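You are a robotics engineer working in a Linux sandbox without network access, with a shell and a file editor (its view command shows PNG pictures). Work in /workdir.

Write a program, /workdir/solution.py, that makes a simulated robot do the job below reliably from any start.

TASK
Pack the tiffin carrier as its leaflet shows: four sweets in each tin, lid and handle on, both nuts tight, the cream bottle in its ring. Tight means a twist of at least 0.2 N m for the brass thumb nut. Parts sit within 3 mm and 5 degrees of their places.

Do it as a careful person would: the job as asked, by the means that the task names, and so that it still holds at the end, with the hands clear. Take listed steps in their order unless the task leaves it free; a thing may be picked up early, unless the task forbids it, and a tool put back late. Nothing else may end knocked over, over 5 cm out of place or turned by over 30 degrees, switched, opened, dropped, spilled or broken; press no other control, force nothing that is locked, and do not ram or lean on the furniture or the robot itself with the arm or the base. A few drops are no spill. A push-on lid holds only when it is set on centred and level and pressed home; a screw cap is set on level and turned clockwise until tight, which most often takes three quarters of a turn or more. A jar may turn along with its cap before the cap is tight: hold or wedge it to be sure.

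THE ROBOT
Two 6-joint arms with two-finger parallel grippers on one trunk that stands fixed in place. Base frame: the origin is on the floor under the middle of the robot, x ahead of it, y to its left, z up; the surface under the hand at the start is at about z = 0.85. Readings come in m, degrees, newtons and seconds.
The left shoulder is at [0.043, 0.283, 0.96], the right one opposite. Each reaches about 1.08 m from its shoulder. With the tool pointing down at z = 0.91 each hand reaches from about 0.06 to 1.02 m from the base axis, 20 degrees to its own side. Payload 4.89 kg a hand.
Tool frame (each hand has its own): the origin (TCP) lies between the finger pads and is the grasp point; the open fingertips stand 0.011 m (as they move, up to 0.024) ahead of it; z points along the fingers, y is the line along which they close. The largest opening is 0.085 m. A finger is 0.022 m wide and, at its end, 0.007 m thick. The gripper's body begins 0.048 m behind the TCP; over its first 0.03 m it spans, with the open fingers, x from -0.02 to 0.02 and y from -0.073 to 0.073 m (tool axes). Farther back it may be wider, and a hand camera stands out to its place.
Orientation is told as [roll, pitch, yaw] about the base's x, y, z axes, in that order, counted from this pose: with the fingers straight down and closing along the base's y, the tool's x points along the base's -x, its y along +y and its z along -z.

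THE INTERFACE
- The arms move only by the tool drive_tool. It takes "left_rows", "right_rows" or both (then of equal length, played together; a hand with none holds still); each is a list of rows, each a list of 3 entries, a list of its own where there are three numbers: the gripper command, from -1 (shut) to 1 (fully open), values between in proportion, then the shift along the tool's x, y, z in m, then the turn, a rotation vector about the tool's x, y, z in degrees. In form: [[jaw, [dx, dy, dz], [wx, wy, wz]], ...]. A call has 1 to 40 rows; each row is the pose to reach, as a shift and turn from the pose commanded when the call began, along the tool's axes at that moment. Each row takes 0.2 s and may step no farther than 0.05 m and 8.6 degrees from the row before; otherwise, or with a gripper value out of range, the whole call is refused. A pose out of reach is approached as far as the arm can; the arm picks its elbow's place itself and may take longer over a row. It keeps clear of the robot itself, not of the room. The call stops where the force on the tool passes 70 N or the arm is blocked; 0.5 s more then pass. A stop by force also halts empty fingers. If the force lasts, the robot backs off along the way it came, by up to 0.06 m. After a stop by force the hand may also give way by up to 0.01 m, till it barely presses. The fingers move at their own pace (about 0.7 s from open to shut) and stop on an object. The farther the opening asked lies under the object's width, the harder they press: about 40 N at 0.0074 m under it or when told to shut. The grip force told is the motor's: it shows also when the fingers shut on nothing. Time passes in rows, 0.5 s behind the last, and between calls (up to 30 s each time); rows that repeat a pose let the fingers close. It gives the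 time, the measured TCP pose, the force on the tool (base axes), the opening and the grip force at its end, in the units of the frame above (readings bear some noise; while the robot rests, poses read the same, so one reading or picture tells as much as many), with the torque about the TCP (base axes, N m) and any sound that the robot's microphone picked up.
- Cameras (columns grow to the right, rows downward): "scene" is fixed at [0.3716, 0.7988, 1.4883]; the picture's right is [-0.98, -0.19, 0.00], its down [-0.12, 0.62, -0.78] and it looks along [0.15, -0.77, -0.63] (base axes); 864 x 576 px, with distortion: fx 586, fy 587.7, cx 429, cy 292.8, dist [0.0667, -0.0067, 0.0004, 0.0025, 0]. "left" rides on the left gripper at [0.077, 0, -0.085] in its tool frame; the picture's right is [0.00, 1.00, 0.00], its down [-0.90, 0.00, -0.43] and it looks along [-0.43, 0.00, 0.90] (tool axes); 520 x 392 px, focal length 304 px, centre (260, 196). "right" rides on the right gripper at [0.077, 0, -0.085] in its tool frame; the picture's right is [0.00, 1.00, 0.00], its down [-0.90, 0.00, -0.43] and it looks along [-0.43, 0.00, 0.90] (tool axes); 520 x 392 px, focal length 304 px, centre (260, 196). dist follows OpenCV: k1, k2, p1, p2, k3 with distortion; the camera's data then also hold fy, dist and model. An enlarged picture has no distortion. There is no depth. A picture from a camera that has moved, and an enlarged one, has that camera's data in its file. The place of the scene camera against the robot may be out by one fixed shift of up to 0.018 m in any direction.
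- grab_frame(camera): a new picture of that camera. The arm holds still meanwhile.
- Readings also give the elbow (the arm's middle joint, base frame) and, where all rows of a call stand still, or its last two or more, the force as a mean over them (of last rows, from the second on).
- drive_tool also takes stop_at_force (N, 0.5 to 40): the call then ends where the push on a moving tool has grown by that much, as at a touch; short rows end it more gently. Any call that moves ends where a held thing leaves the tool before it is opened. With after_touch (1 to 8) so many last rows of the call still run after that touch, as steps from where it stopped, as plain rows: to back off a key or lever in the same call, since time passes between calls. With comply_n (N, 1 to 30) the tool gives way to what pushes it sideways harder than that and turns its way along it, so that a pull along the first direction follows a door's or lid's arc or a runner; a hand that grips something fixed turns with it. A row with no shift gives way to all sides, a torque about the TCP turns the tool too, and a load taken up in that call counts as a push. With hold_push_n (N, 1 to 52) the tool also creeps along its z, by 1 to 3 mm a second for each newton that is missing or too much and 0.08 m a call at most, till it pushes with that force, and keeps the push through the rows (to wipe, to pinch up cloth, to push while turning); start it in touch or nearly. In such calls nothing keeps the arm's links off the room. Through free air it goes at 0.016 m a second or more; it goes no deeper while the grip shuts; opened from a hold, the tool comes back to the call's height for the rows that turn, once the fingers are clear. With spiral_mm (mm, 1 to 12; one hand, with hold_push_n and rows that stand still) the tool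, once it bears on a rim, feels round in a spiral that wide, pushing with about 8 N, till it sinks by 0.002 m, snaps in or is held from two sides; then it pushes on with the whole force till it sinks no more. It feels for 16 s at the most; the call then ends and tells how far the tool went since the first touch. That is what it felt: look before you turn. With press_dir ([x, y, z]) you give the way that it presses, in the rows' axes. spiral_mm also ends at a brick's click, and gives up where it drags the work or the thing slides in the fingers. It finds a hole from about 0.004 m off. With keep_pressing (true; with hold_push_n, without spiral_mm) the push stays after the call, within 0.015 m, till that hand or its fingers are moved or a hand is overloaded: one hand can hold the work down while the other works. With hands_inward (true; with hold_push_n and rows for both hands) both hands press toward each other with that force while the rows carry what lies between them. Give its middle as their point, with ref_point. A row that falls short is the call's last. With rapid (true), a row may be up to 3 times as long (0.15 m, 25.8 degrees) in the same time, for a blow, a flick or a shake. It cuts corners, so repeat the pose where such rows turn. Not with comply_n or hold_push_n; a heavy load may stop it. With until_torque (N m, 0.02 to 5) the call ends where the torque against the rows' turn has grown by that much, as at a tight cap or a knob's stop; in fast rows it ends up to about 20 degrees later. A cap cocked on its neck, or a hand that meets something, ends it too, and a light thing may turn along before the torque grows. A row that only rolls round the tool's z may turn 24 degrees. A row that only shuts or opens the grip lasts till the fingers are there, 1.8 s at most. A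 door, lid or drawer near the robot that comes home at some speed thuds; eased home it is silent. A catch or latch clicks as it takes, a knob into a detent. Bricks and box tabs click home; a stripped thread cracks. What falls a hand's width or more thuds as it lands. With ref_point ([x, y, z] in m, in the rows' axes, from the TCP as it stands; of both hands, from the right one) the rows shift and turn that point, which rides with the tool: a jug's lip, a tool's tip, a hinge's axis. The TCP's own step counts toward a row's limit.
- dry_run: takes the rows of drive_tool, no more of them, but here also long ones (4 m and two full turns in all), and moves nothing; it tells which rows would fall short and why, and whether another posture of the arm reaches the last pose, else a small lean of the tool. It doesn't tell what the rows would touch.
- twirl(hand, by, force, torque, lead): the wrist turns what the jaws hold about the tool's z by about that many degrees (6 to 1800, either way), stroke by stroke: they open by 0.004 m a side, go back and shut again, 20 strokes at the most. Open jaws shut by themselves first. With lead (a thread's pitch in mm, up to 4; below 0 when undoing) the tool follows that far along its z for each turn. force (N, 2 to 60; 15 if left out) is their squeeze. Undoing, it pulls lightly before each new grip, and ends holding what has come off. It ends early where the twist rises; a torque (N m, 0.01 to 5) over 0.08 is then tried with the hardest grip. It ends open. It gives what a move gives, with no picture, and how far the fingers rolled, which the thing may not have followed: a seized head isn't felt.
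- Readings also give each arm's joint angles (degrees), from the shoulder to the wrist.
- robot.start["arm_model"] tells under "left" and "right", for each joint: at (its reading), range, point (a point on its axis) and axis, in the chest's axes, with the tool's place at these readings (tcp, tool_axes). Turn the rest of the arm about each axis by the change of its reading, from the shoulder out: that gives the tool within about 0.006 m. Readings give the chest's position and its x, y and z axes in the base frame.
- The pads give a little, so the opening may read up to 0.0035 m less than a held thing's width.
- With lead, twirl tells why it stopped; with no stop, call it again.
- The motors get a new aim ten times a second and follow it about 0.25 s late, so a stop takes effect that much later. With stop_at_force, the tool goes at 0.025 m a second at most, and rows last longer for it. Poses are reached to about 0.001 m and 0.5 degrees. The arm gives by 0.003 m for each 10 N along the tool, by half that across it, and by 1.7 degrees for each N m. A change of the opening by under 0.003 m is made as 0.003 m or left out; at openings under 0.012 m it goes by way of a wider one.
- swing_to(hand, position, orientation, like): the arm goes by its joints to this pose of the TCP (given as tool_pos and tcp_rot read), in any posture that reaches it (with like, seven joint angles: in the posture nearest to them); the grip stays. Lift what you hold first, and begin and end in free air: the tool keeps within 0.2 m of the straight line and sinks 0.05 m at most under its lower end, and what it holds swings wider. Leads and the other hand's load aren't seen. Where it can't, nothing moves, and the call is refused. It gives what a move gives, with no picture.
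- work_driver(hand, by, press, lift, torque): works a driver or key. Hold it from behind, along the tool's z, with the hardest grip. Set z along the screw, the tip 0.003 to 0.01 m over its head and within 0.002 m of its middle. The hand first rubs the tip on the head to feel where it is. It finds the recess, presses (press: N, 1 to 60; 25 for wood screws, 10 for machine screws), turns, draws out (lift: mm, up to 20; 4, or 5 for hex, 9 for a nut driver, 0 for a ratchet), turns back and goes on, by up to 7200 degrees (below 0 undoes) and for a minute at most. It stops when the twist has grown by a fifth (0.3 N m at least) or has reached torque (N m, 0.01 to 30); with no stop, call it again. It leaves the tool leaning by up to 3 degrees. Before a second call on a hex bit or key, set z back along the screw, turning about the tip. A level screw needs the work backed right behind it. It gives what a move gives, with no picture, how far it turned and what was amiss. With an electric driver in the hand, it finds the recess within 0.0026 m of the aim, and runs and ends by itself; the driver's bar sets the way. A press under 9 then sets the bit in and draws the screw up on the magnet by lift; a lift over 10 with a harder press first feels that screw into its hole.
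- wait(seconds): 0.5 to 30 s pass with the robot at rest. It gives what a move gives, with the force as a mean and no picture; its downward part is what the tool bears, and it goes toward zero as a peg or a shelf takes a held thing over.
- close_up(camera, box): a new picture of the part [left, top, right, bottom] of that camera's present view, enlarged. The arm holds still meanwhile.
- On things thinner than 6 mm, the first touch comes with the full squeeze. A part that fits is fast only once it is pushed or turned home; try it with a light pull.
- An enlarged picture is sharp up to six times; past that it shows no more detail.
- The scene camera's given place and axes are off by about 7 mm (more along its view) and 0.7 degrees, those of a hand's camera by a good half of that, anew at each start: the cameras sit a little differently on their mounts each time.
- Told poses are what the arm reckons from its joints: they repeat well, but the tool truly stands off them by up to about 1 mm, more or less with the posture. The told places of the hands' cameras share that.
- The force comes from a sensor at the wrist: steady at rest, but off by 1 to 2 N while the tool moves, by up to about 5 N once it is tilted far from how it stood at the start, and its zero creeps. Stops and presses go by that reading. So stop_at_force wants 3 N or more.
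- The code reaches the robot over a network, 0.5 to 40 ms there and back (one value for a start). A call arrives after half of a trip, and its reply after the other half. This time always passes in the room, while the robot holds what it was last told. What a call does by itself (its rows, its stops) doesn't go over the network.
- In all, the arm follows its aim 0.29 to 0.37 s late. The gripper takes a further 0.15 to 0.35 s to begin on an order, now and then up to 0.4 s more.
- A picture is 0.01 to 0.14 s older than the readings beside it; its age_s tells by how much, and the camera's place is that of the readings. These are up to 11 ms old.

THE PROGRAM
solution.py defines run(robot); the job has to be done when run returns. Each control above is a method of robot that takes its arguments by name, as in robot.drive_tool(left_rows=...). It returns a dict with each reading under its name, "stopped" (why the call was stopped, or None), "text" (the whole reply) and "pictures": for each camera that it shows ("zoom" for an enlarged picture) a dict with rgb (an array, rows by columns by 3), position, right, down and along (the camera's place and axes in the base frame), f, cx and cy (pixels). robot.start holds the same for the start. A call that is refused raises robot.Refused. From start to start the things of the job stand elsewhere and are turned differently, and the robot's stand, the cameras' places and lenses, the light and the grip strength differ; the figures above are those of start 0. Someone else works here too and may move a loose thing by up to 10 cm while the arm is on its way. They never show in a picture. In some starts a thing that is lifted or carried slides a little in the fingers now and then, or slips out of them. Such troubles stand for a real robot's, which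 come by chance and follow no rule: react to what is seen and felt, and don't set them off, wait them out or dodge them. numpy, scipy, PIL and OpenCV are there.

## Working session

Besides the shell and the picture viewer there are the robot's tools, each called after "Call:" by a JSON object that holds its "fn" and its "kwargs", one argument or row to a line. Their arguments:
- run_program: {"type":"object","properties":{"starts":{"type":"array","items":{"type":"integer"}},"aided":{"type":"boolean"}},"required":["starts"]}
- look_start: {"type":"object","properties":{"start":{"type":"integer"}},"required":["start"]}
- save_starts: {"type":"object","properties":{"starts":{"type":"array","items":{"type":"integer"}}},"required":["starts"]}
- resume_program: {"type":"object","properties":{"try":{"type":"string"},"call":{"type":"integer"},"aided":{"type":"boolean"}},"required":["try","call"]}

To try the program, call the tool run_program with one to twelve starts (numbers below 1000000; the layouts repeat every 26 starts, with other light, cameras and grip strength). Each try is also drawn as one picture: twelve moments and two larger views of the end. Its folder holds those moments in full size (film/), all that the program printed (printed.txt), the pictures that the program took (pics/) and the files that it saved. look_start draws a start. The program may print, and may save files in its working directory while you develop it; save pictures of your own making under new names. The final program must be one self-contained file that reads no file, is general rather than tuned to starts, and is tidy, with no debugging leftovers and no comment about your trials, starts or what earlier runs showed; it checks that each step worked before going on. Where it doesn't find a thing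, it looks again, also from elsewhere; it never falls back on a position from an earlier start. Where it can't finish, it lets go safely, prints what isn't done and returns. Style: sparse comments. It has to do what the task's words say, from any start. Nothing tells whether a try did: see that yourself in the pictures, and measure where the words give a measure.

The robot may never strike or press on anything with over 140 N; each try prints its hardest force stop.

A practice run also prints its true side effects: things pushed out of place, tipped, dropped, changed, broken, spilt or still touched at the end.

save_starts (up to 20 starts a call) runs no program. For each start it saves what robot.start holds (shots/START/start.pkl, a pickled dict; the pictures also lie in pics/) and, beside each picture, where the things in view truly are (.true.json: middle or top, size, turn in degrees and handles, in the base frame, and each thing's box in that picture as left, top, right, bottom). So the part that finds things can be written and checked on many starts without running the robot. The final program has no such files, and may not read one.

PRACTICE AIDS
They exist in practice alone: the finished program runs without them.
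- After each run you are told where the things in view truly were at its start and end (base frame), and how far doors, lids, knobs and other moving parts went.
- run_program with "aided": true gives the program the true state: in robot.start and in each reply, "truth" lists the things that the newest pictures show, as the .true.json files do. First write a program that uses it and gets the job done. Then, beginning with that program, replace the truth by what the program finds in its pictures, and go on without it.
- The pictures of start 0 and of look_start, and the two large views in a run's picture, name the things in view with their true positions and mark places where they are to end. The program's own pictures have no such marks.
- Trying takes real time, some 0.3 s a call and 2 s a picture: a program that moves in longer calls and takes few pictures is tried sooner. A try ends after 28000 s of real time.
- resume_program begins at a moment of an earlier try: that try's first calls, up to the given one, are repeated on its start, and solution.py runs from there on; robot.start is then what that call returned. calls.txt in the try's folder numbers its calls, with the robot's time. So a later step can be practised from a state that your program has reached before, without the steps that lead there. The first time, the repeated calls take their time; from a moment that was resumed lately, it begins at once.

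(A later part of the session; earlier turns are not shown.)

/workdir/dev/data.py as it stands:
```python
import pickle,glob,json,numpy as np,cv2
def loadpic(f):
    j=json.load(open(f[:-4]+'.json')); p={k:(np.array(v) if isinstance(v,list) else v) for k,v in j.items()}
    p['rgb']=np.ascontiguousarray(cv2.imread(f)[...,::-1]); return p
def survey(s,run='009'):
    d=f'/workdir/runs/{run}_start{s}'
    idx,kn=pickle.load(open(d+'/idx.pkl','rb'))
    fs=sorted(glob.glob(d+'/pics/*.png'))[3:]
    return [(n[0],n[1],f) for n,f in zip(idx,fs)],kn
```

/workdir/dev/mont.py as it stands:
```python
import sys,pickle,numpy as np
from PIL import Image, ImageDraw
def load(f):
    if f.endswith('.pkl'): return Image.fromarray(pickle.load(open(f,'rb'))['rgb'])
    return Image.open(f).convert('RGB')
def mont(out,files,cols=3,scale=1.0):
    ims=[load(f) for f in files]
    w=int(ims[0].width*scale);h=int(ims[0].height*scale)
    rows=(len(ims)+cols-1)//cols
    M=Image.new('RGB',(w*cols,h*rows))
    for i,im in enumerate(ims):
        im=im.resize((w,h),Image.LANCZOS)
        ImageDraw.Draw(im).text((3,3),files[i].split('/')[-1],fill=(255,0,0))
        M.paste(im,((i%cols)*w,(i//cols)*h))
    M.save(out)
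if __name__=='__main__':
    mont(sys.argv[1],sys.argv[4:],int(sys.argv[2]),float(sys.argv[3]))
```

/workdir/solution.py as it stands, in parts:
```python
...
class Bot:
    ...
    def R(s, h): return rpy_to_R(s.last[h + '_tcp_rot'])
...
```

View /workdir/pics/m1.png

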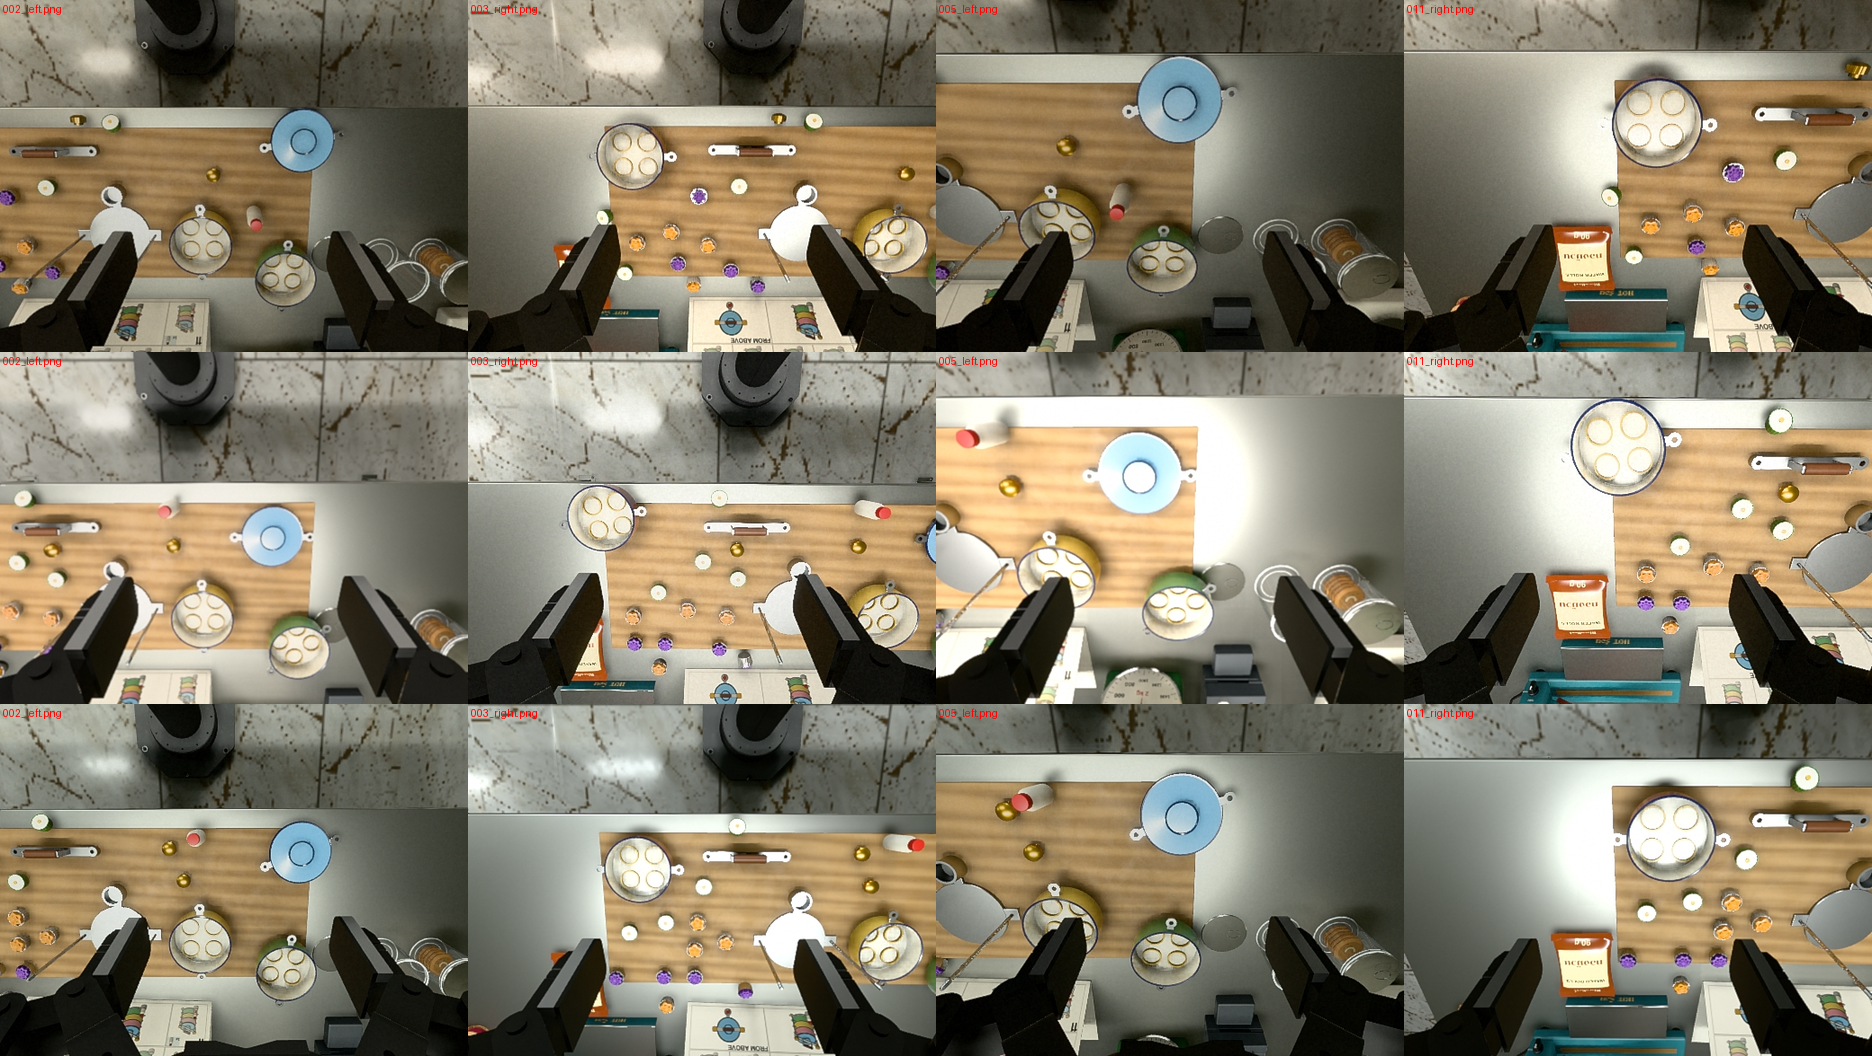

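```bash
cd /workdir/dev; python3 -c "
from data import *
import cv2
ims=[]
for s in (27,28,29,30):
    idx,kn=survey(s)
    for n,t in enumerate(kn):
        if 'tiffin' in t['name']: continue
        fs=[f for nm,h,f in idx if nm.endswith(':%d'%n)]
        if t['tilt']==0 and (n%6): continue
        for f in fs[:3]:
            im=cv2.imread(f)[:,64:456]; im=cv2.resize(im,(170,170),interpolation=cv2.INTER_AREA)
            cv2.putText(im,'%d %s %d'%(s,t['name'][:4],t['tilt']),(2,12),0,0.4,(0,0,255),1); ims.append(im)
ims=ims[:66]
while len(ims)%11: ims.append(0*ims[0])
cv2.imwrite('../pics/m1.png',np.vstack([np.hstack(ims[i:i+11]) for i in range(0,len(ims),11)]))
import pickle
st=pickle.load(open('../shots/0/start.pkl','rb'))
print(st['arm_model']['right'])
"
```

```text
{'at': [-1.84, 9.9, 0.0, 84.05, 93.94, 90.02, -1.85], 'range': [[-170.0, 170.0], [-95.0, 112.0], [0.0, 0.0], [2.0, 164.0], [-66.0, 273.0], [-170.0, 170.0], [-175.0, 175.0]], 'point': [[0.06, -0.42, 0.0], [0.0644, -0.2821, 0.0], [0.0644, -0.2821, 0.0], [0.1333, -0.4153, 0.4187], [0.5241, -0.4279, 0.3917], [0.5282, -0.3009, 0.3917], [0.6282, -0.3042, 0.2917]], 'axis': [[0.0, 0.0, 1.0], [0.0321, 0.9995, 0.0], [0.0, 0.0, 0.0], [0.0321, 0.9995, 0.0], [-0.0321, -0.9995, 0.0], [-0.9995, 0.0321, 0.0001], [-0.0001, -0.0004, -1.0]], 'slides': [False, False, False, False, False, False, False], 'tcp': [0.6281, -0.3042, 0.1496], 'tool_axes': [[-1.0, -0.0002, 0.0001], [-0.0002, 1.0, -0.0004], [-0.0001, -0.0004, -1.0]]}
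```

View /workdir/pics/m1.png

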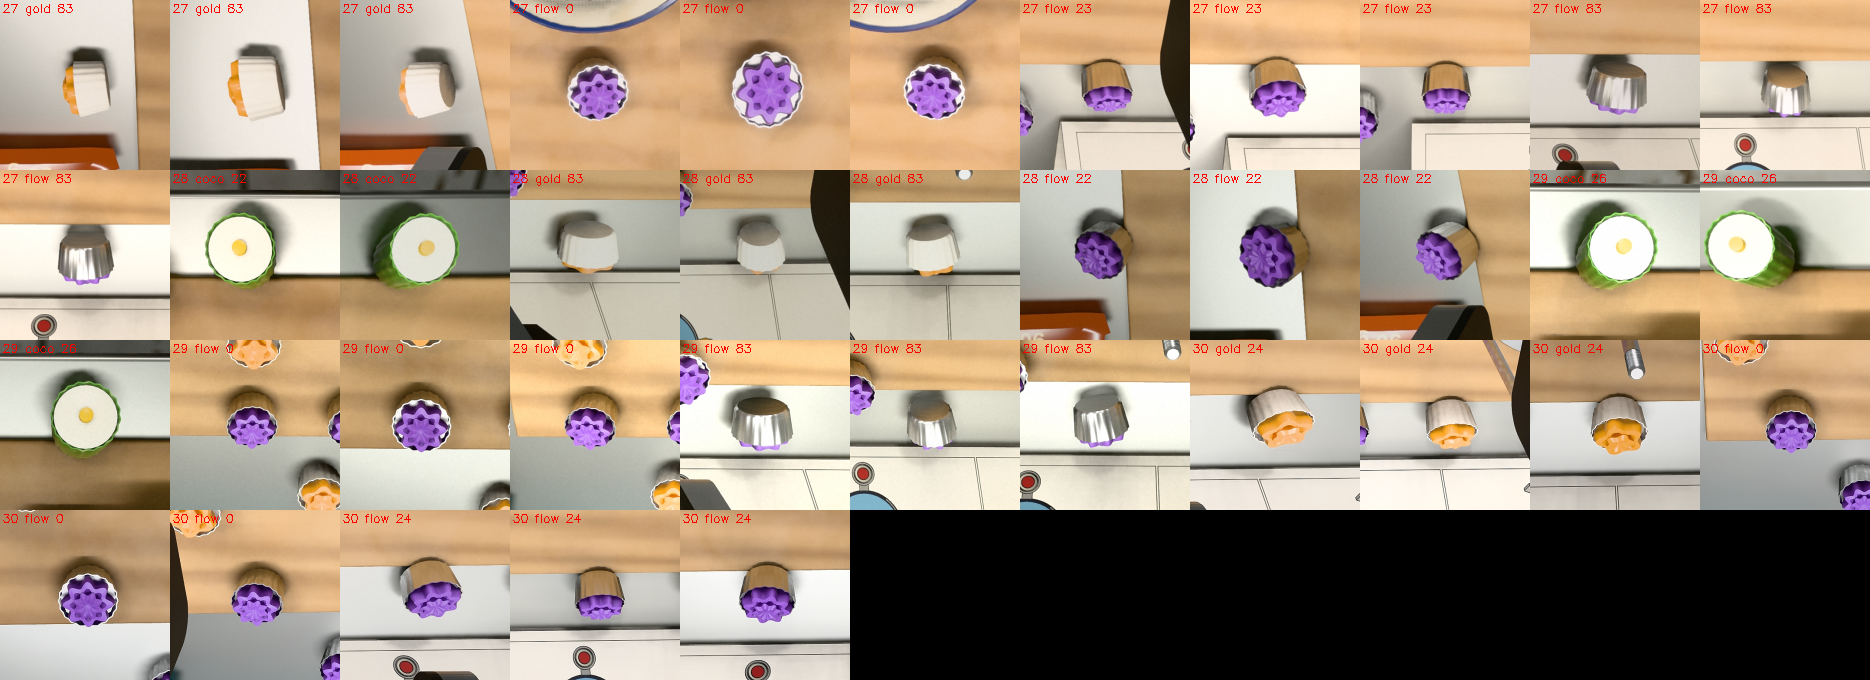

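```bash
mkdir -p /workdir/src; cd /workdir/src
cat > 00_head.py <<'EOF'
"""Packs the tiffin carrier: tins, sweets, lid, handle, nuts and bottle, guided by the hand cameras."""
import itertools

import cv2
import numpy as np
from scipy.ndimage import gaussian_filter1d, maximum_filter
from scipy.optimize import least_squares
from scipy.spatial.transform import Rotation

MM = 0.001
TABLE = 0.850
BOARD = 0.858
TRAVEL = 1.105
UP = np.array([0.0, 0.0, 1.0])
DOWN = np.diag([-1.0, 1.0, -1.0])
CAMERA_AT = np.array([0.077, 0.0, -0.085])
CAMERA_AXES = np.array([[0, -0.90317, -0.42928], [1, 0, 0], [0, -0.42928, 0.90317]])


class Trouble(Exception):
    """A step did not work."""


# ---------------------------------------------------------------- geometry

def vec(*values):
    return np.array(values, float)


def norm(v):
    return np.linalg.norm(v, axis=-1)


def unit(v):
    return v / (norm(v)[..., None] + 1e-12)


def turn(rotvec):
    return Rotation.from_rotvec(rotvec, degrees=True).as_matrix()


def turn_vector(R):
    return Rotation.from_matrix(R).as_rotvec(degrees=True)


def spin(yaw):
    return turn([0, 0, yaw])


def heading(yaw):
    return vec(np.cos(np.radians(yaw)), np.sin(np.radians(yaw)), 0)


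def bearing(v):
    return np.degrees(np.arctan2(v[1], v[0]))


def wrap(angle, period=360):
    return (angle + period / 2) % period - period / 2


def tilt_of(axis):
    return np.degrees(np.arccos(np.clip(axis[2], -1, 1)))


def lean_of(axis):
    """The rotation vector that tips the vertical onto this axis."""
    return unit(np.cross(UP, axis)) * tilt_of(axis)


def tool_axes(yaw, lean=(0, 0, 0)):
    return turn(lean) @ spin(yaw) @ DOWN


def yaw_and_lean(R):
    lean = lean_of(-R[:, 2])
    return bearing(-(turn(-lean) @ R)[:, 0]), lean


class Pose:
    def __init__(self, p, R=np.eye(3)):
        self.p, self.R = np.array(p, float), np.array(R, float)

    def __matmul__(self, other):
        return Pose(self.p + self.R @ other.p, self.R @ other.R)

    def __call__(self, points):
        return points @ self.R.T + self.p

    def local(self, points):
        return (points - self.p) @ self.R

    def inverse(self):
        return Pose(-self.p @ self.R, self.R.T)

    def shifted(self, shift):
        return Pose(self.p + shift, self.R)

    def raised(self, height):
        return self.shifted(UP * height)

    def at_height(self, z):
        return self.raised(z - self.p[2])

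    def backed(self, distance):
        return self.shifted(-self.R[:, 2] * distance)

    def gap(self, other):
        return norm(other.p - self.p), norm(turn_vector(self.R.T @ other.R))

    @property
    def axis(self):
        return self.R[:, 2]

    @property
    def yaw(self):
        return bearing(self.R[:, 0])


MOUNT = Pose(CAMERA_AT, CAMERA_AXES)

EOF
cat > 30_arm.py <<'EOF'

# ---------------------------------------------------------------- arms

class Arm:
    def __init__(self, robot, side):
        self.robot, self.side = robot, side
        self.sign = 1 if side == 'left' else -1
        self.base = np.array(robot.start['arm_model'][side]['point'][0][:2])
        self.fix = np.zeros(6)
        self.read(robot.start)
        self.aim = self.pose
        self.opening = 85 * MM

    def read(self, reply):
        def get(name):
            return np.array(reply[f'{self.side}_{name}'], float)
        if f'{self.side}_tool_pos' in reply:
            self.pose = Pose(get('tool_pos'), Rotation.from_euler('xyz', get('tcp_rot'), degrees=True).as_matrix() @ DOWN)
            self.force, self.torque = get('force'), get('ft_torque')
            self.width, self.squeeze = float(get('grip_width')), float(get('finger_force'))
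        return reply

    def azimuth(self, pose):
        reach = pose.backed(0.242).p[:2] - self.base
        return bearing(reach) - np.degrees(np.arcsin(min(0.133 / norm(reach), 1)))

    def wrist_turn(self, pose):
        return wrap(yaw_and_lean(pose.R)[0] - self.azimuth(pose))

    def path(self, goals, step):
        """Poses through the goals; the tool turns the way round that the wrist allows."""
        poses, a = [], self.aim
        for b in goals:
            ends = [np.r_[q.p, self.azimuth(q) + self.wrist_turn(q), yaw_and_lean(q.R)[1]] for q in (a, b)]
            way = ends[1] - ends[0]
            count = int(max(norm(way[:3]) / step, np.hypot(way[3], norm(way[4:])) / 7.5)) + 1
            for s in ends[0] + np.arange(1, count + 1)[:, None] / count * way:
                poses.append(Pose(s[:3], tool_axes(s[3], s[4:])))
            poses.append(b)
            a = b
        return poses

    def rows(self, poses):
        jaw = float(np.clip(self.opening / 0.0425 - 1, -1, 1))
        return [[jaw, self.aim.local(q.p).tolist(), turn_vector(self.aim.R.T @ q.R).tolist()] for q in poses]

    def track(self, goal, free):
        """Rows count from the commanded pose, which is not told: follow it, and let the readings pull on it."""
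        distance, angle = goal.gap(self.pose)
        share = 1 if distance > 8 * MM or angle > 3 else 0.3 if free else 0
        self.aim = Pose(goal.p + share * (self.pose.p - goal.p),
                        goal.R @ turn(share * turn_vector(goal.R.T @ self.pose.R)))

    def move(self, *goals, opening=None, step=0.045, free=True, **options):
        if opening is not None:
            self.opening = opening
        return drive({self: self.path(goals, step)}, free, **options)

    def grip(self, opening):
        self.opening = opening
        drive({self: [self.aim] * 3}, free=False)

    def rest(self, seconds=0.5):
        self.read(self.robot.wait(seconds=seconds))


def drive(paths, free=True, **options):
    """Plays the arms' paths together. Returns why the motion was stopped, or None."""
    length = max(map(len, paths.values()))
    paths = {arm: path + path[-1:] * (length - len(path)) for arm, path in paths.items()}
    robot = next(iter(paths)).robot
    while length:
        count = min(length, 40)
        while any(arm.aim.gap(q)[1] > 150 for arm, path in paths.items() for q in path[:count]):
            count -= 1
        reply = robot.drive_tool(**{arm.side + '_rows': arm.rows(path[:count]) for arm, path in paths.items()}, **options)
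        for arm, path in paths.items():
            arm.read(reply)
            arm.track(arm.pose if reply['stopped'] else path[count - 1], free)
            del path[:count]
        if reply['stopped']:
            return reply['stopped']
        length -= count
    return None

EOF
cat > ../dev/exp_grip.py <<'EOF'
def run(robot):
    arm = Arm(robot, 'right')
    tr = robot.start['truth']; tr = tr if isinstance(tr, list) else tr['things']
    P = [([0.558,-0.153],32,0),([0.578,-0.233],31,90),([0.686,-0.214],30,45),([0.656,-0.291],28,0),([0.681,-0.363],25,90),([0.728,-0.278],0,90)]
    for xy, w, yaw in P:
        g = Pose([*xy, BOARD + 0.008 + 0.023], tool_axes(yaw))
        arm.move(arm.aim.at_height(TRAVEL), g.at_height(TRAVEL), g.raised(0.03), opening=0.043)
        arm.move(g, step=0.01)
        arm.grip(w * MM); a = arm.width, arm.squeeze
        arm.grip(w * MM); b = arm.width, arm.squeeze
        arm.move(g.raised(0.05)); arm.rest()
        print(w, a, b, arm.width, arm.squeeze, arm.force, arm.torque)
        robot.close_up(camera='right', box=[160, 190, 360, 340])
        arm.move(g.raised(0.001), step=0.01)
        arm.grip(0.043)
        robot.close_up(camera='right', box=[160, 190, 360, 340])
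    arm.move(arm.aim.at_height(TRAVEL))
EOF
cat 00_head.py 30_arm.py ../dev/exp_grip.py > ../solution.py
```

```text
(no output)
```

Call:
{"fn": "run_program", "kwargs": {
  "starts": [0],
  "aided": true
}}

```text
start 0: the program ran to its end; ended at 96 s after 61 calls; force stops 0; side effects: pinto chor1 broken; picture: runs/010_start0/film.png
truly, at the start (base frame, m): tiffin frame middle [0.641, -0.02, 0.945], turned -90.0 degrees; green tiffin tin middle [0.745, 0.326, 0.882], turned -3.0 degrees; coconut pudding middle [0.753, -0.393, 0.868], turned 162.0 degrees; coconut pudding middle [0.627, -0.43, 0.864], turned 136.0 degrees; coconut pudding middle [0.558, -0.153, 0.868], turned 10.0 degrees; coconut pudding middle [0.433, -0.014, 0.865], turned -98.0 degrees; yellow tiffin tin middle [0.67, 0.155, 0.882], turned 0.0 degrees; golden yolk sweet middle [0.681, -0.363, 0.871], turned 90.0 degrees; golden yolk sweet middle [0.656, -0.291, 0.871], turned -108.0 degrees; golden yolk sweet middle [0.784, -0.245, 0.867], turned -84.0 degrees; golden yolk sweet middle [0.686, -0.214, 0.871], turned 31.0 degrees; pink tiffin tin middle [0.495, -0.359, 0.882], turned 90.0 degrees; flower dumpling middle [0.578, -0.233, 0.871], turned -159.0 degrees; flower dumpling middle [0.728, -0.278, 0.871], turned 89.0 degrees; flower dumpling middle [0.788, -0.104, 0.863], turned -104.0 degrees; flower dumpling middle [0.745, -0.165, 0.871], turned 141.0 degrees
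truly, at the end (base frame, m): tiffin frame middle [0.641, -0.02, 0.945], turned -90.0 degrees; green tiffin tin middle [0.745, 0.326, 0.882], turned -3.0 degrees; coconut pudding middle [0.753, -0.393, 0.868], turned 162.0 degrees; coconut pudding middle [0.627, -0.43, 0.864], turned 136.0 degrees; coconut pudding middle [0.56, -0.156, 0.867], turned 16.0 degrees; coconut pudding middle [0.433, -0.014, 0.865], turned -98.0 degrees; yellow tiffin tin middle [0.67, 0.155, 0.882], turned 0.0 degrees; golden yolk sweet middle [0.681, -0.363, 0.871], turned 90.0 degrees; golden yolk sweet middle [0.656, -0.291, 0.871], turned -107.0 degrees; golden yolk sweet middle [0.784, -0.245, 0.867], turned -84.0 degrees; golden yolk sweet middle [0.686, -0.214, 0.871], turned 31.0 degrees; pink tiffin tin middle [0.495, -0.359, 0.882], turned 90.0 degrees; flower dumpling middle [0.625, -0.18, 0.871], turned -162.0 degrees; flower dumpling middle [0.728, -0.278, 0.871], turned 89.0 degrees; flower dumpling middle [0.788, -0.104, 0.863], turned -104.0 degrees; flower dumpling middle [0.745, -0.165, 0.871], turned 141.0 degrees
32 (0.0323, 0.3) (0.0323, 0.3) 0.0323 0.1 [ 0.3 -0.4 -0.4] [ 0.05  0.04 -0.01]
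31 (0.0317, 0.1) (0.0317, 0.1) 0.0317 0.1 [ 0.2  0.1 -0.2] [ 0.    0.03 -0.02]
30 (0.032, 5.1) (0.032, 4.9) 0.032 4.9 [-0.1 -0.1 -0.7] [ 0.02 -0.03 -0.02]
28 (0.032, 15.1) (0.032, 14.9) 0.032 14.8 [-0.1 -0.4 -0.7] [ 0.06 -0.02 -0.02]
25 (0.0327, 30.7) (0.0327, 31.1) 0.0327 31.0 [-0.2 -0.1 -0.9] [ 0.02 -0.05 -0.01]
0 (0.0116, 40.0) (0.0116, 40.1) 0.0116 39.8 [ 0.2  0.1 -0.9] [ 0.    0.01 -0.01]
```

```bash
cd /workdir; ls runs/010_start0/pics | head -40; cd dev; python3 mont.py ../pics/m1.png 4 0.8 $(ls ../runs/010_start0/pics/*zoom*.png); head -30 ../runs/010_start0/calls.txt
```

```text
000_left.json
000_left.png
000_right.json
000_right.png
000_scene.json
000_scene.png
009_zoom.json
009_zoom.png
012_zoom.json
012_zoom.png
021_zoom.json
021_zoom.png
024_zoom.json
024_zoom.png
033_zoom.json
033_zoom.png
037_zoom.json
037_zoom.png
046_zoom.json
046_zoom.png
049_zoom.json
049_zoom.png
058_zoom.json
058_zoom.png
061_zoom.json
061_zoom.png
070_zoom.json
070_zoom.png
073_zoom.json
073_zoom.png
1 3.3 s drive_tool
2 5.0 s drive_tool
3 6.7 s drive_tool
4 8.0 s drive_tool
5 9.3 s drive_tool
6 10.4 s wait
7 10.4 s close_up
8 12.3 s drive_tool
9 14.9 s drive_tool
10 14.9 s close_up
11 20.8 s drive_tool
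12 22.4 s drive_tool
13 24.1 s drive_tool
14 25.4 s drive_tool
15 26.7 s drive_tool
16 27.7 s wait
17 27.8 s close_up
18 29.7 s drive_tool
19 31.4 s drive_tool
20 31.4 s close_up
21 36.1 s drive_tool
22 37.6 s drive_tool
23 40.2 s drive_tool
24 41.5 s drive_tool
25 42.8 s drive_tool
26 43.9 s wait
27 43.9 s close_up
28 45.8 s drive_tool
29 47.5 s drive_tool
30 47.6 s close_up
```

View /workdir/pics/m1.png

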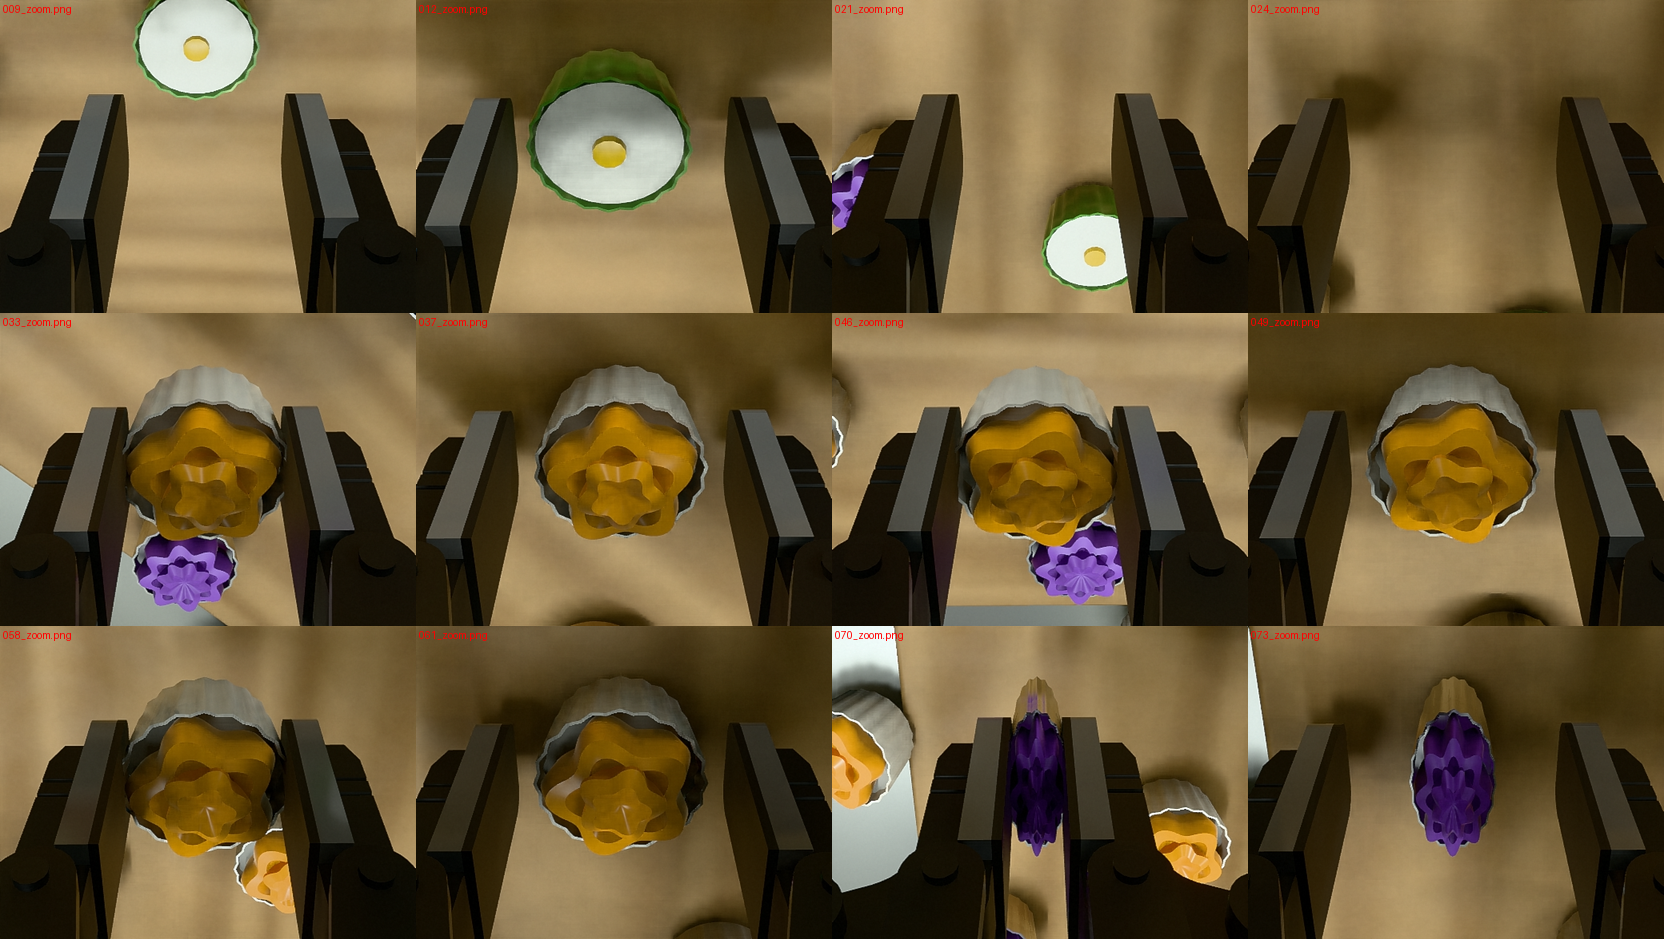

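```bash
cd /workdir
ls runs/006_start0/*.pkl runs/003_start0/*.pkl runs/004_start0/*.pkl runs/005_start0/*.pkl | xargs -n1 basename | tr '\n' ' '
```

```text
frame.pkl framez.pkl handle.pkl leaf.pkl leafz0.pkl leafz1.pkl leafz2.pkl lid.pkl nut.pkl pink.pkl bot.pkl coco.pkl flower.pkl framea.pkl gold.pkl ha.pkl hb.pkl hc.pkl lida.pkl lidb.pkl n1a.pkl n1b.pkl n1c.pkl n2a.pkl n2b.pkl n2c.pkl pinka.pkl pinkb.pkl pinkc.pkl ring.pkl roda.pkl cal_left0.pkl cal_left1.pkl cal_left2.pkl cal_left3.pkl cal_left4.pkl cal_left5.pkl cal_left6.pkl cal_right0.pkl cal_right1.pkl cal_right2.pkl cal_right3.pkl cal_right4.pkl cal_right5.pkl cal_right6.pkl calf_left0.pkl calf_left1.pkl calf_left2.pkl calf_left3.pkl calf_left4.pkl calf_left5.pkl calf_left6.pkl calf_right0.pkl calf_right1.pkl calf_right2.pkl calf_right3.pkl calf_right4.pkl calf_right5.pkl calf_right6.pkl ov_left.pkl ov_left00.pkl ov_left01.pkl ov_left10.pkl ov_left11.pkl ov_right.pkl ov_right00.pkl ov_right01.pkl ov_right10.pkl ov_right11.pkl g0_36.pkl g90_10.pkl g90_36.pkl g90_55.pkl g90_85.pkl gfull.pkl st0_36.pkl st90_10.pkl st90_36.pkl st90_55.pkl st90_85.pkl 
```

```bash
cd /workdir/dev; python3 mont.py ../pics/m1.png 4 0.9 $(for n in frame framez handle lid pink framea ha hb lida lidb pinka pinkb roda ring n1a bot; do ls ../runs/00[34]_start0/$n.pkl; done); python3 mont.py ../pics/m2.png 4 0.9 ../runs/006_start0/g{0_36,90_10,90_36,90_55}.pkl
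```

```text
(no output)
```

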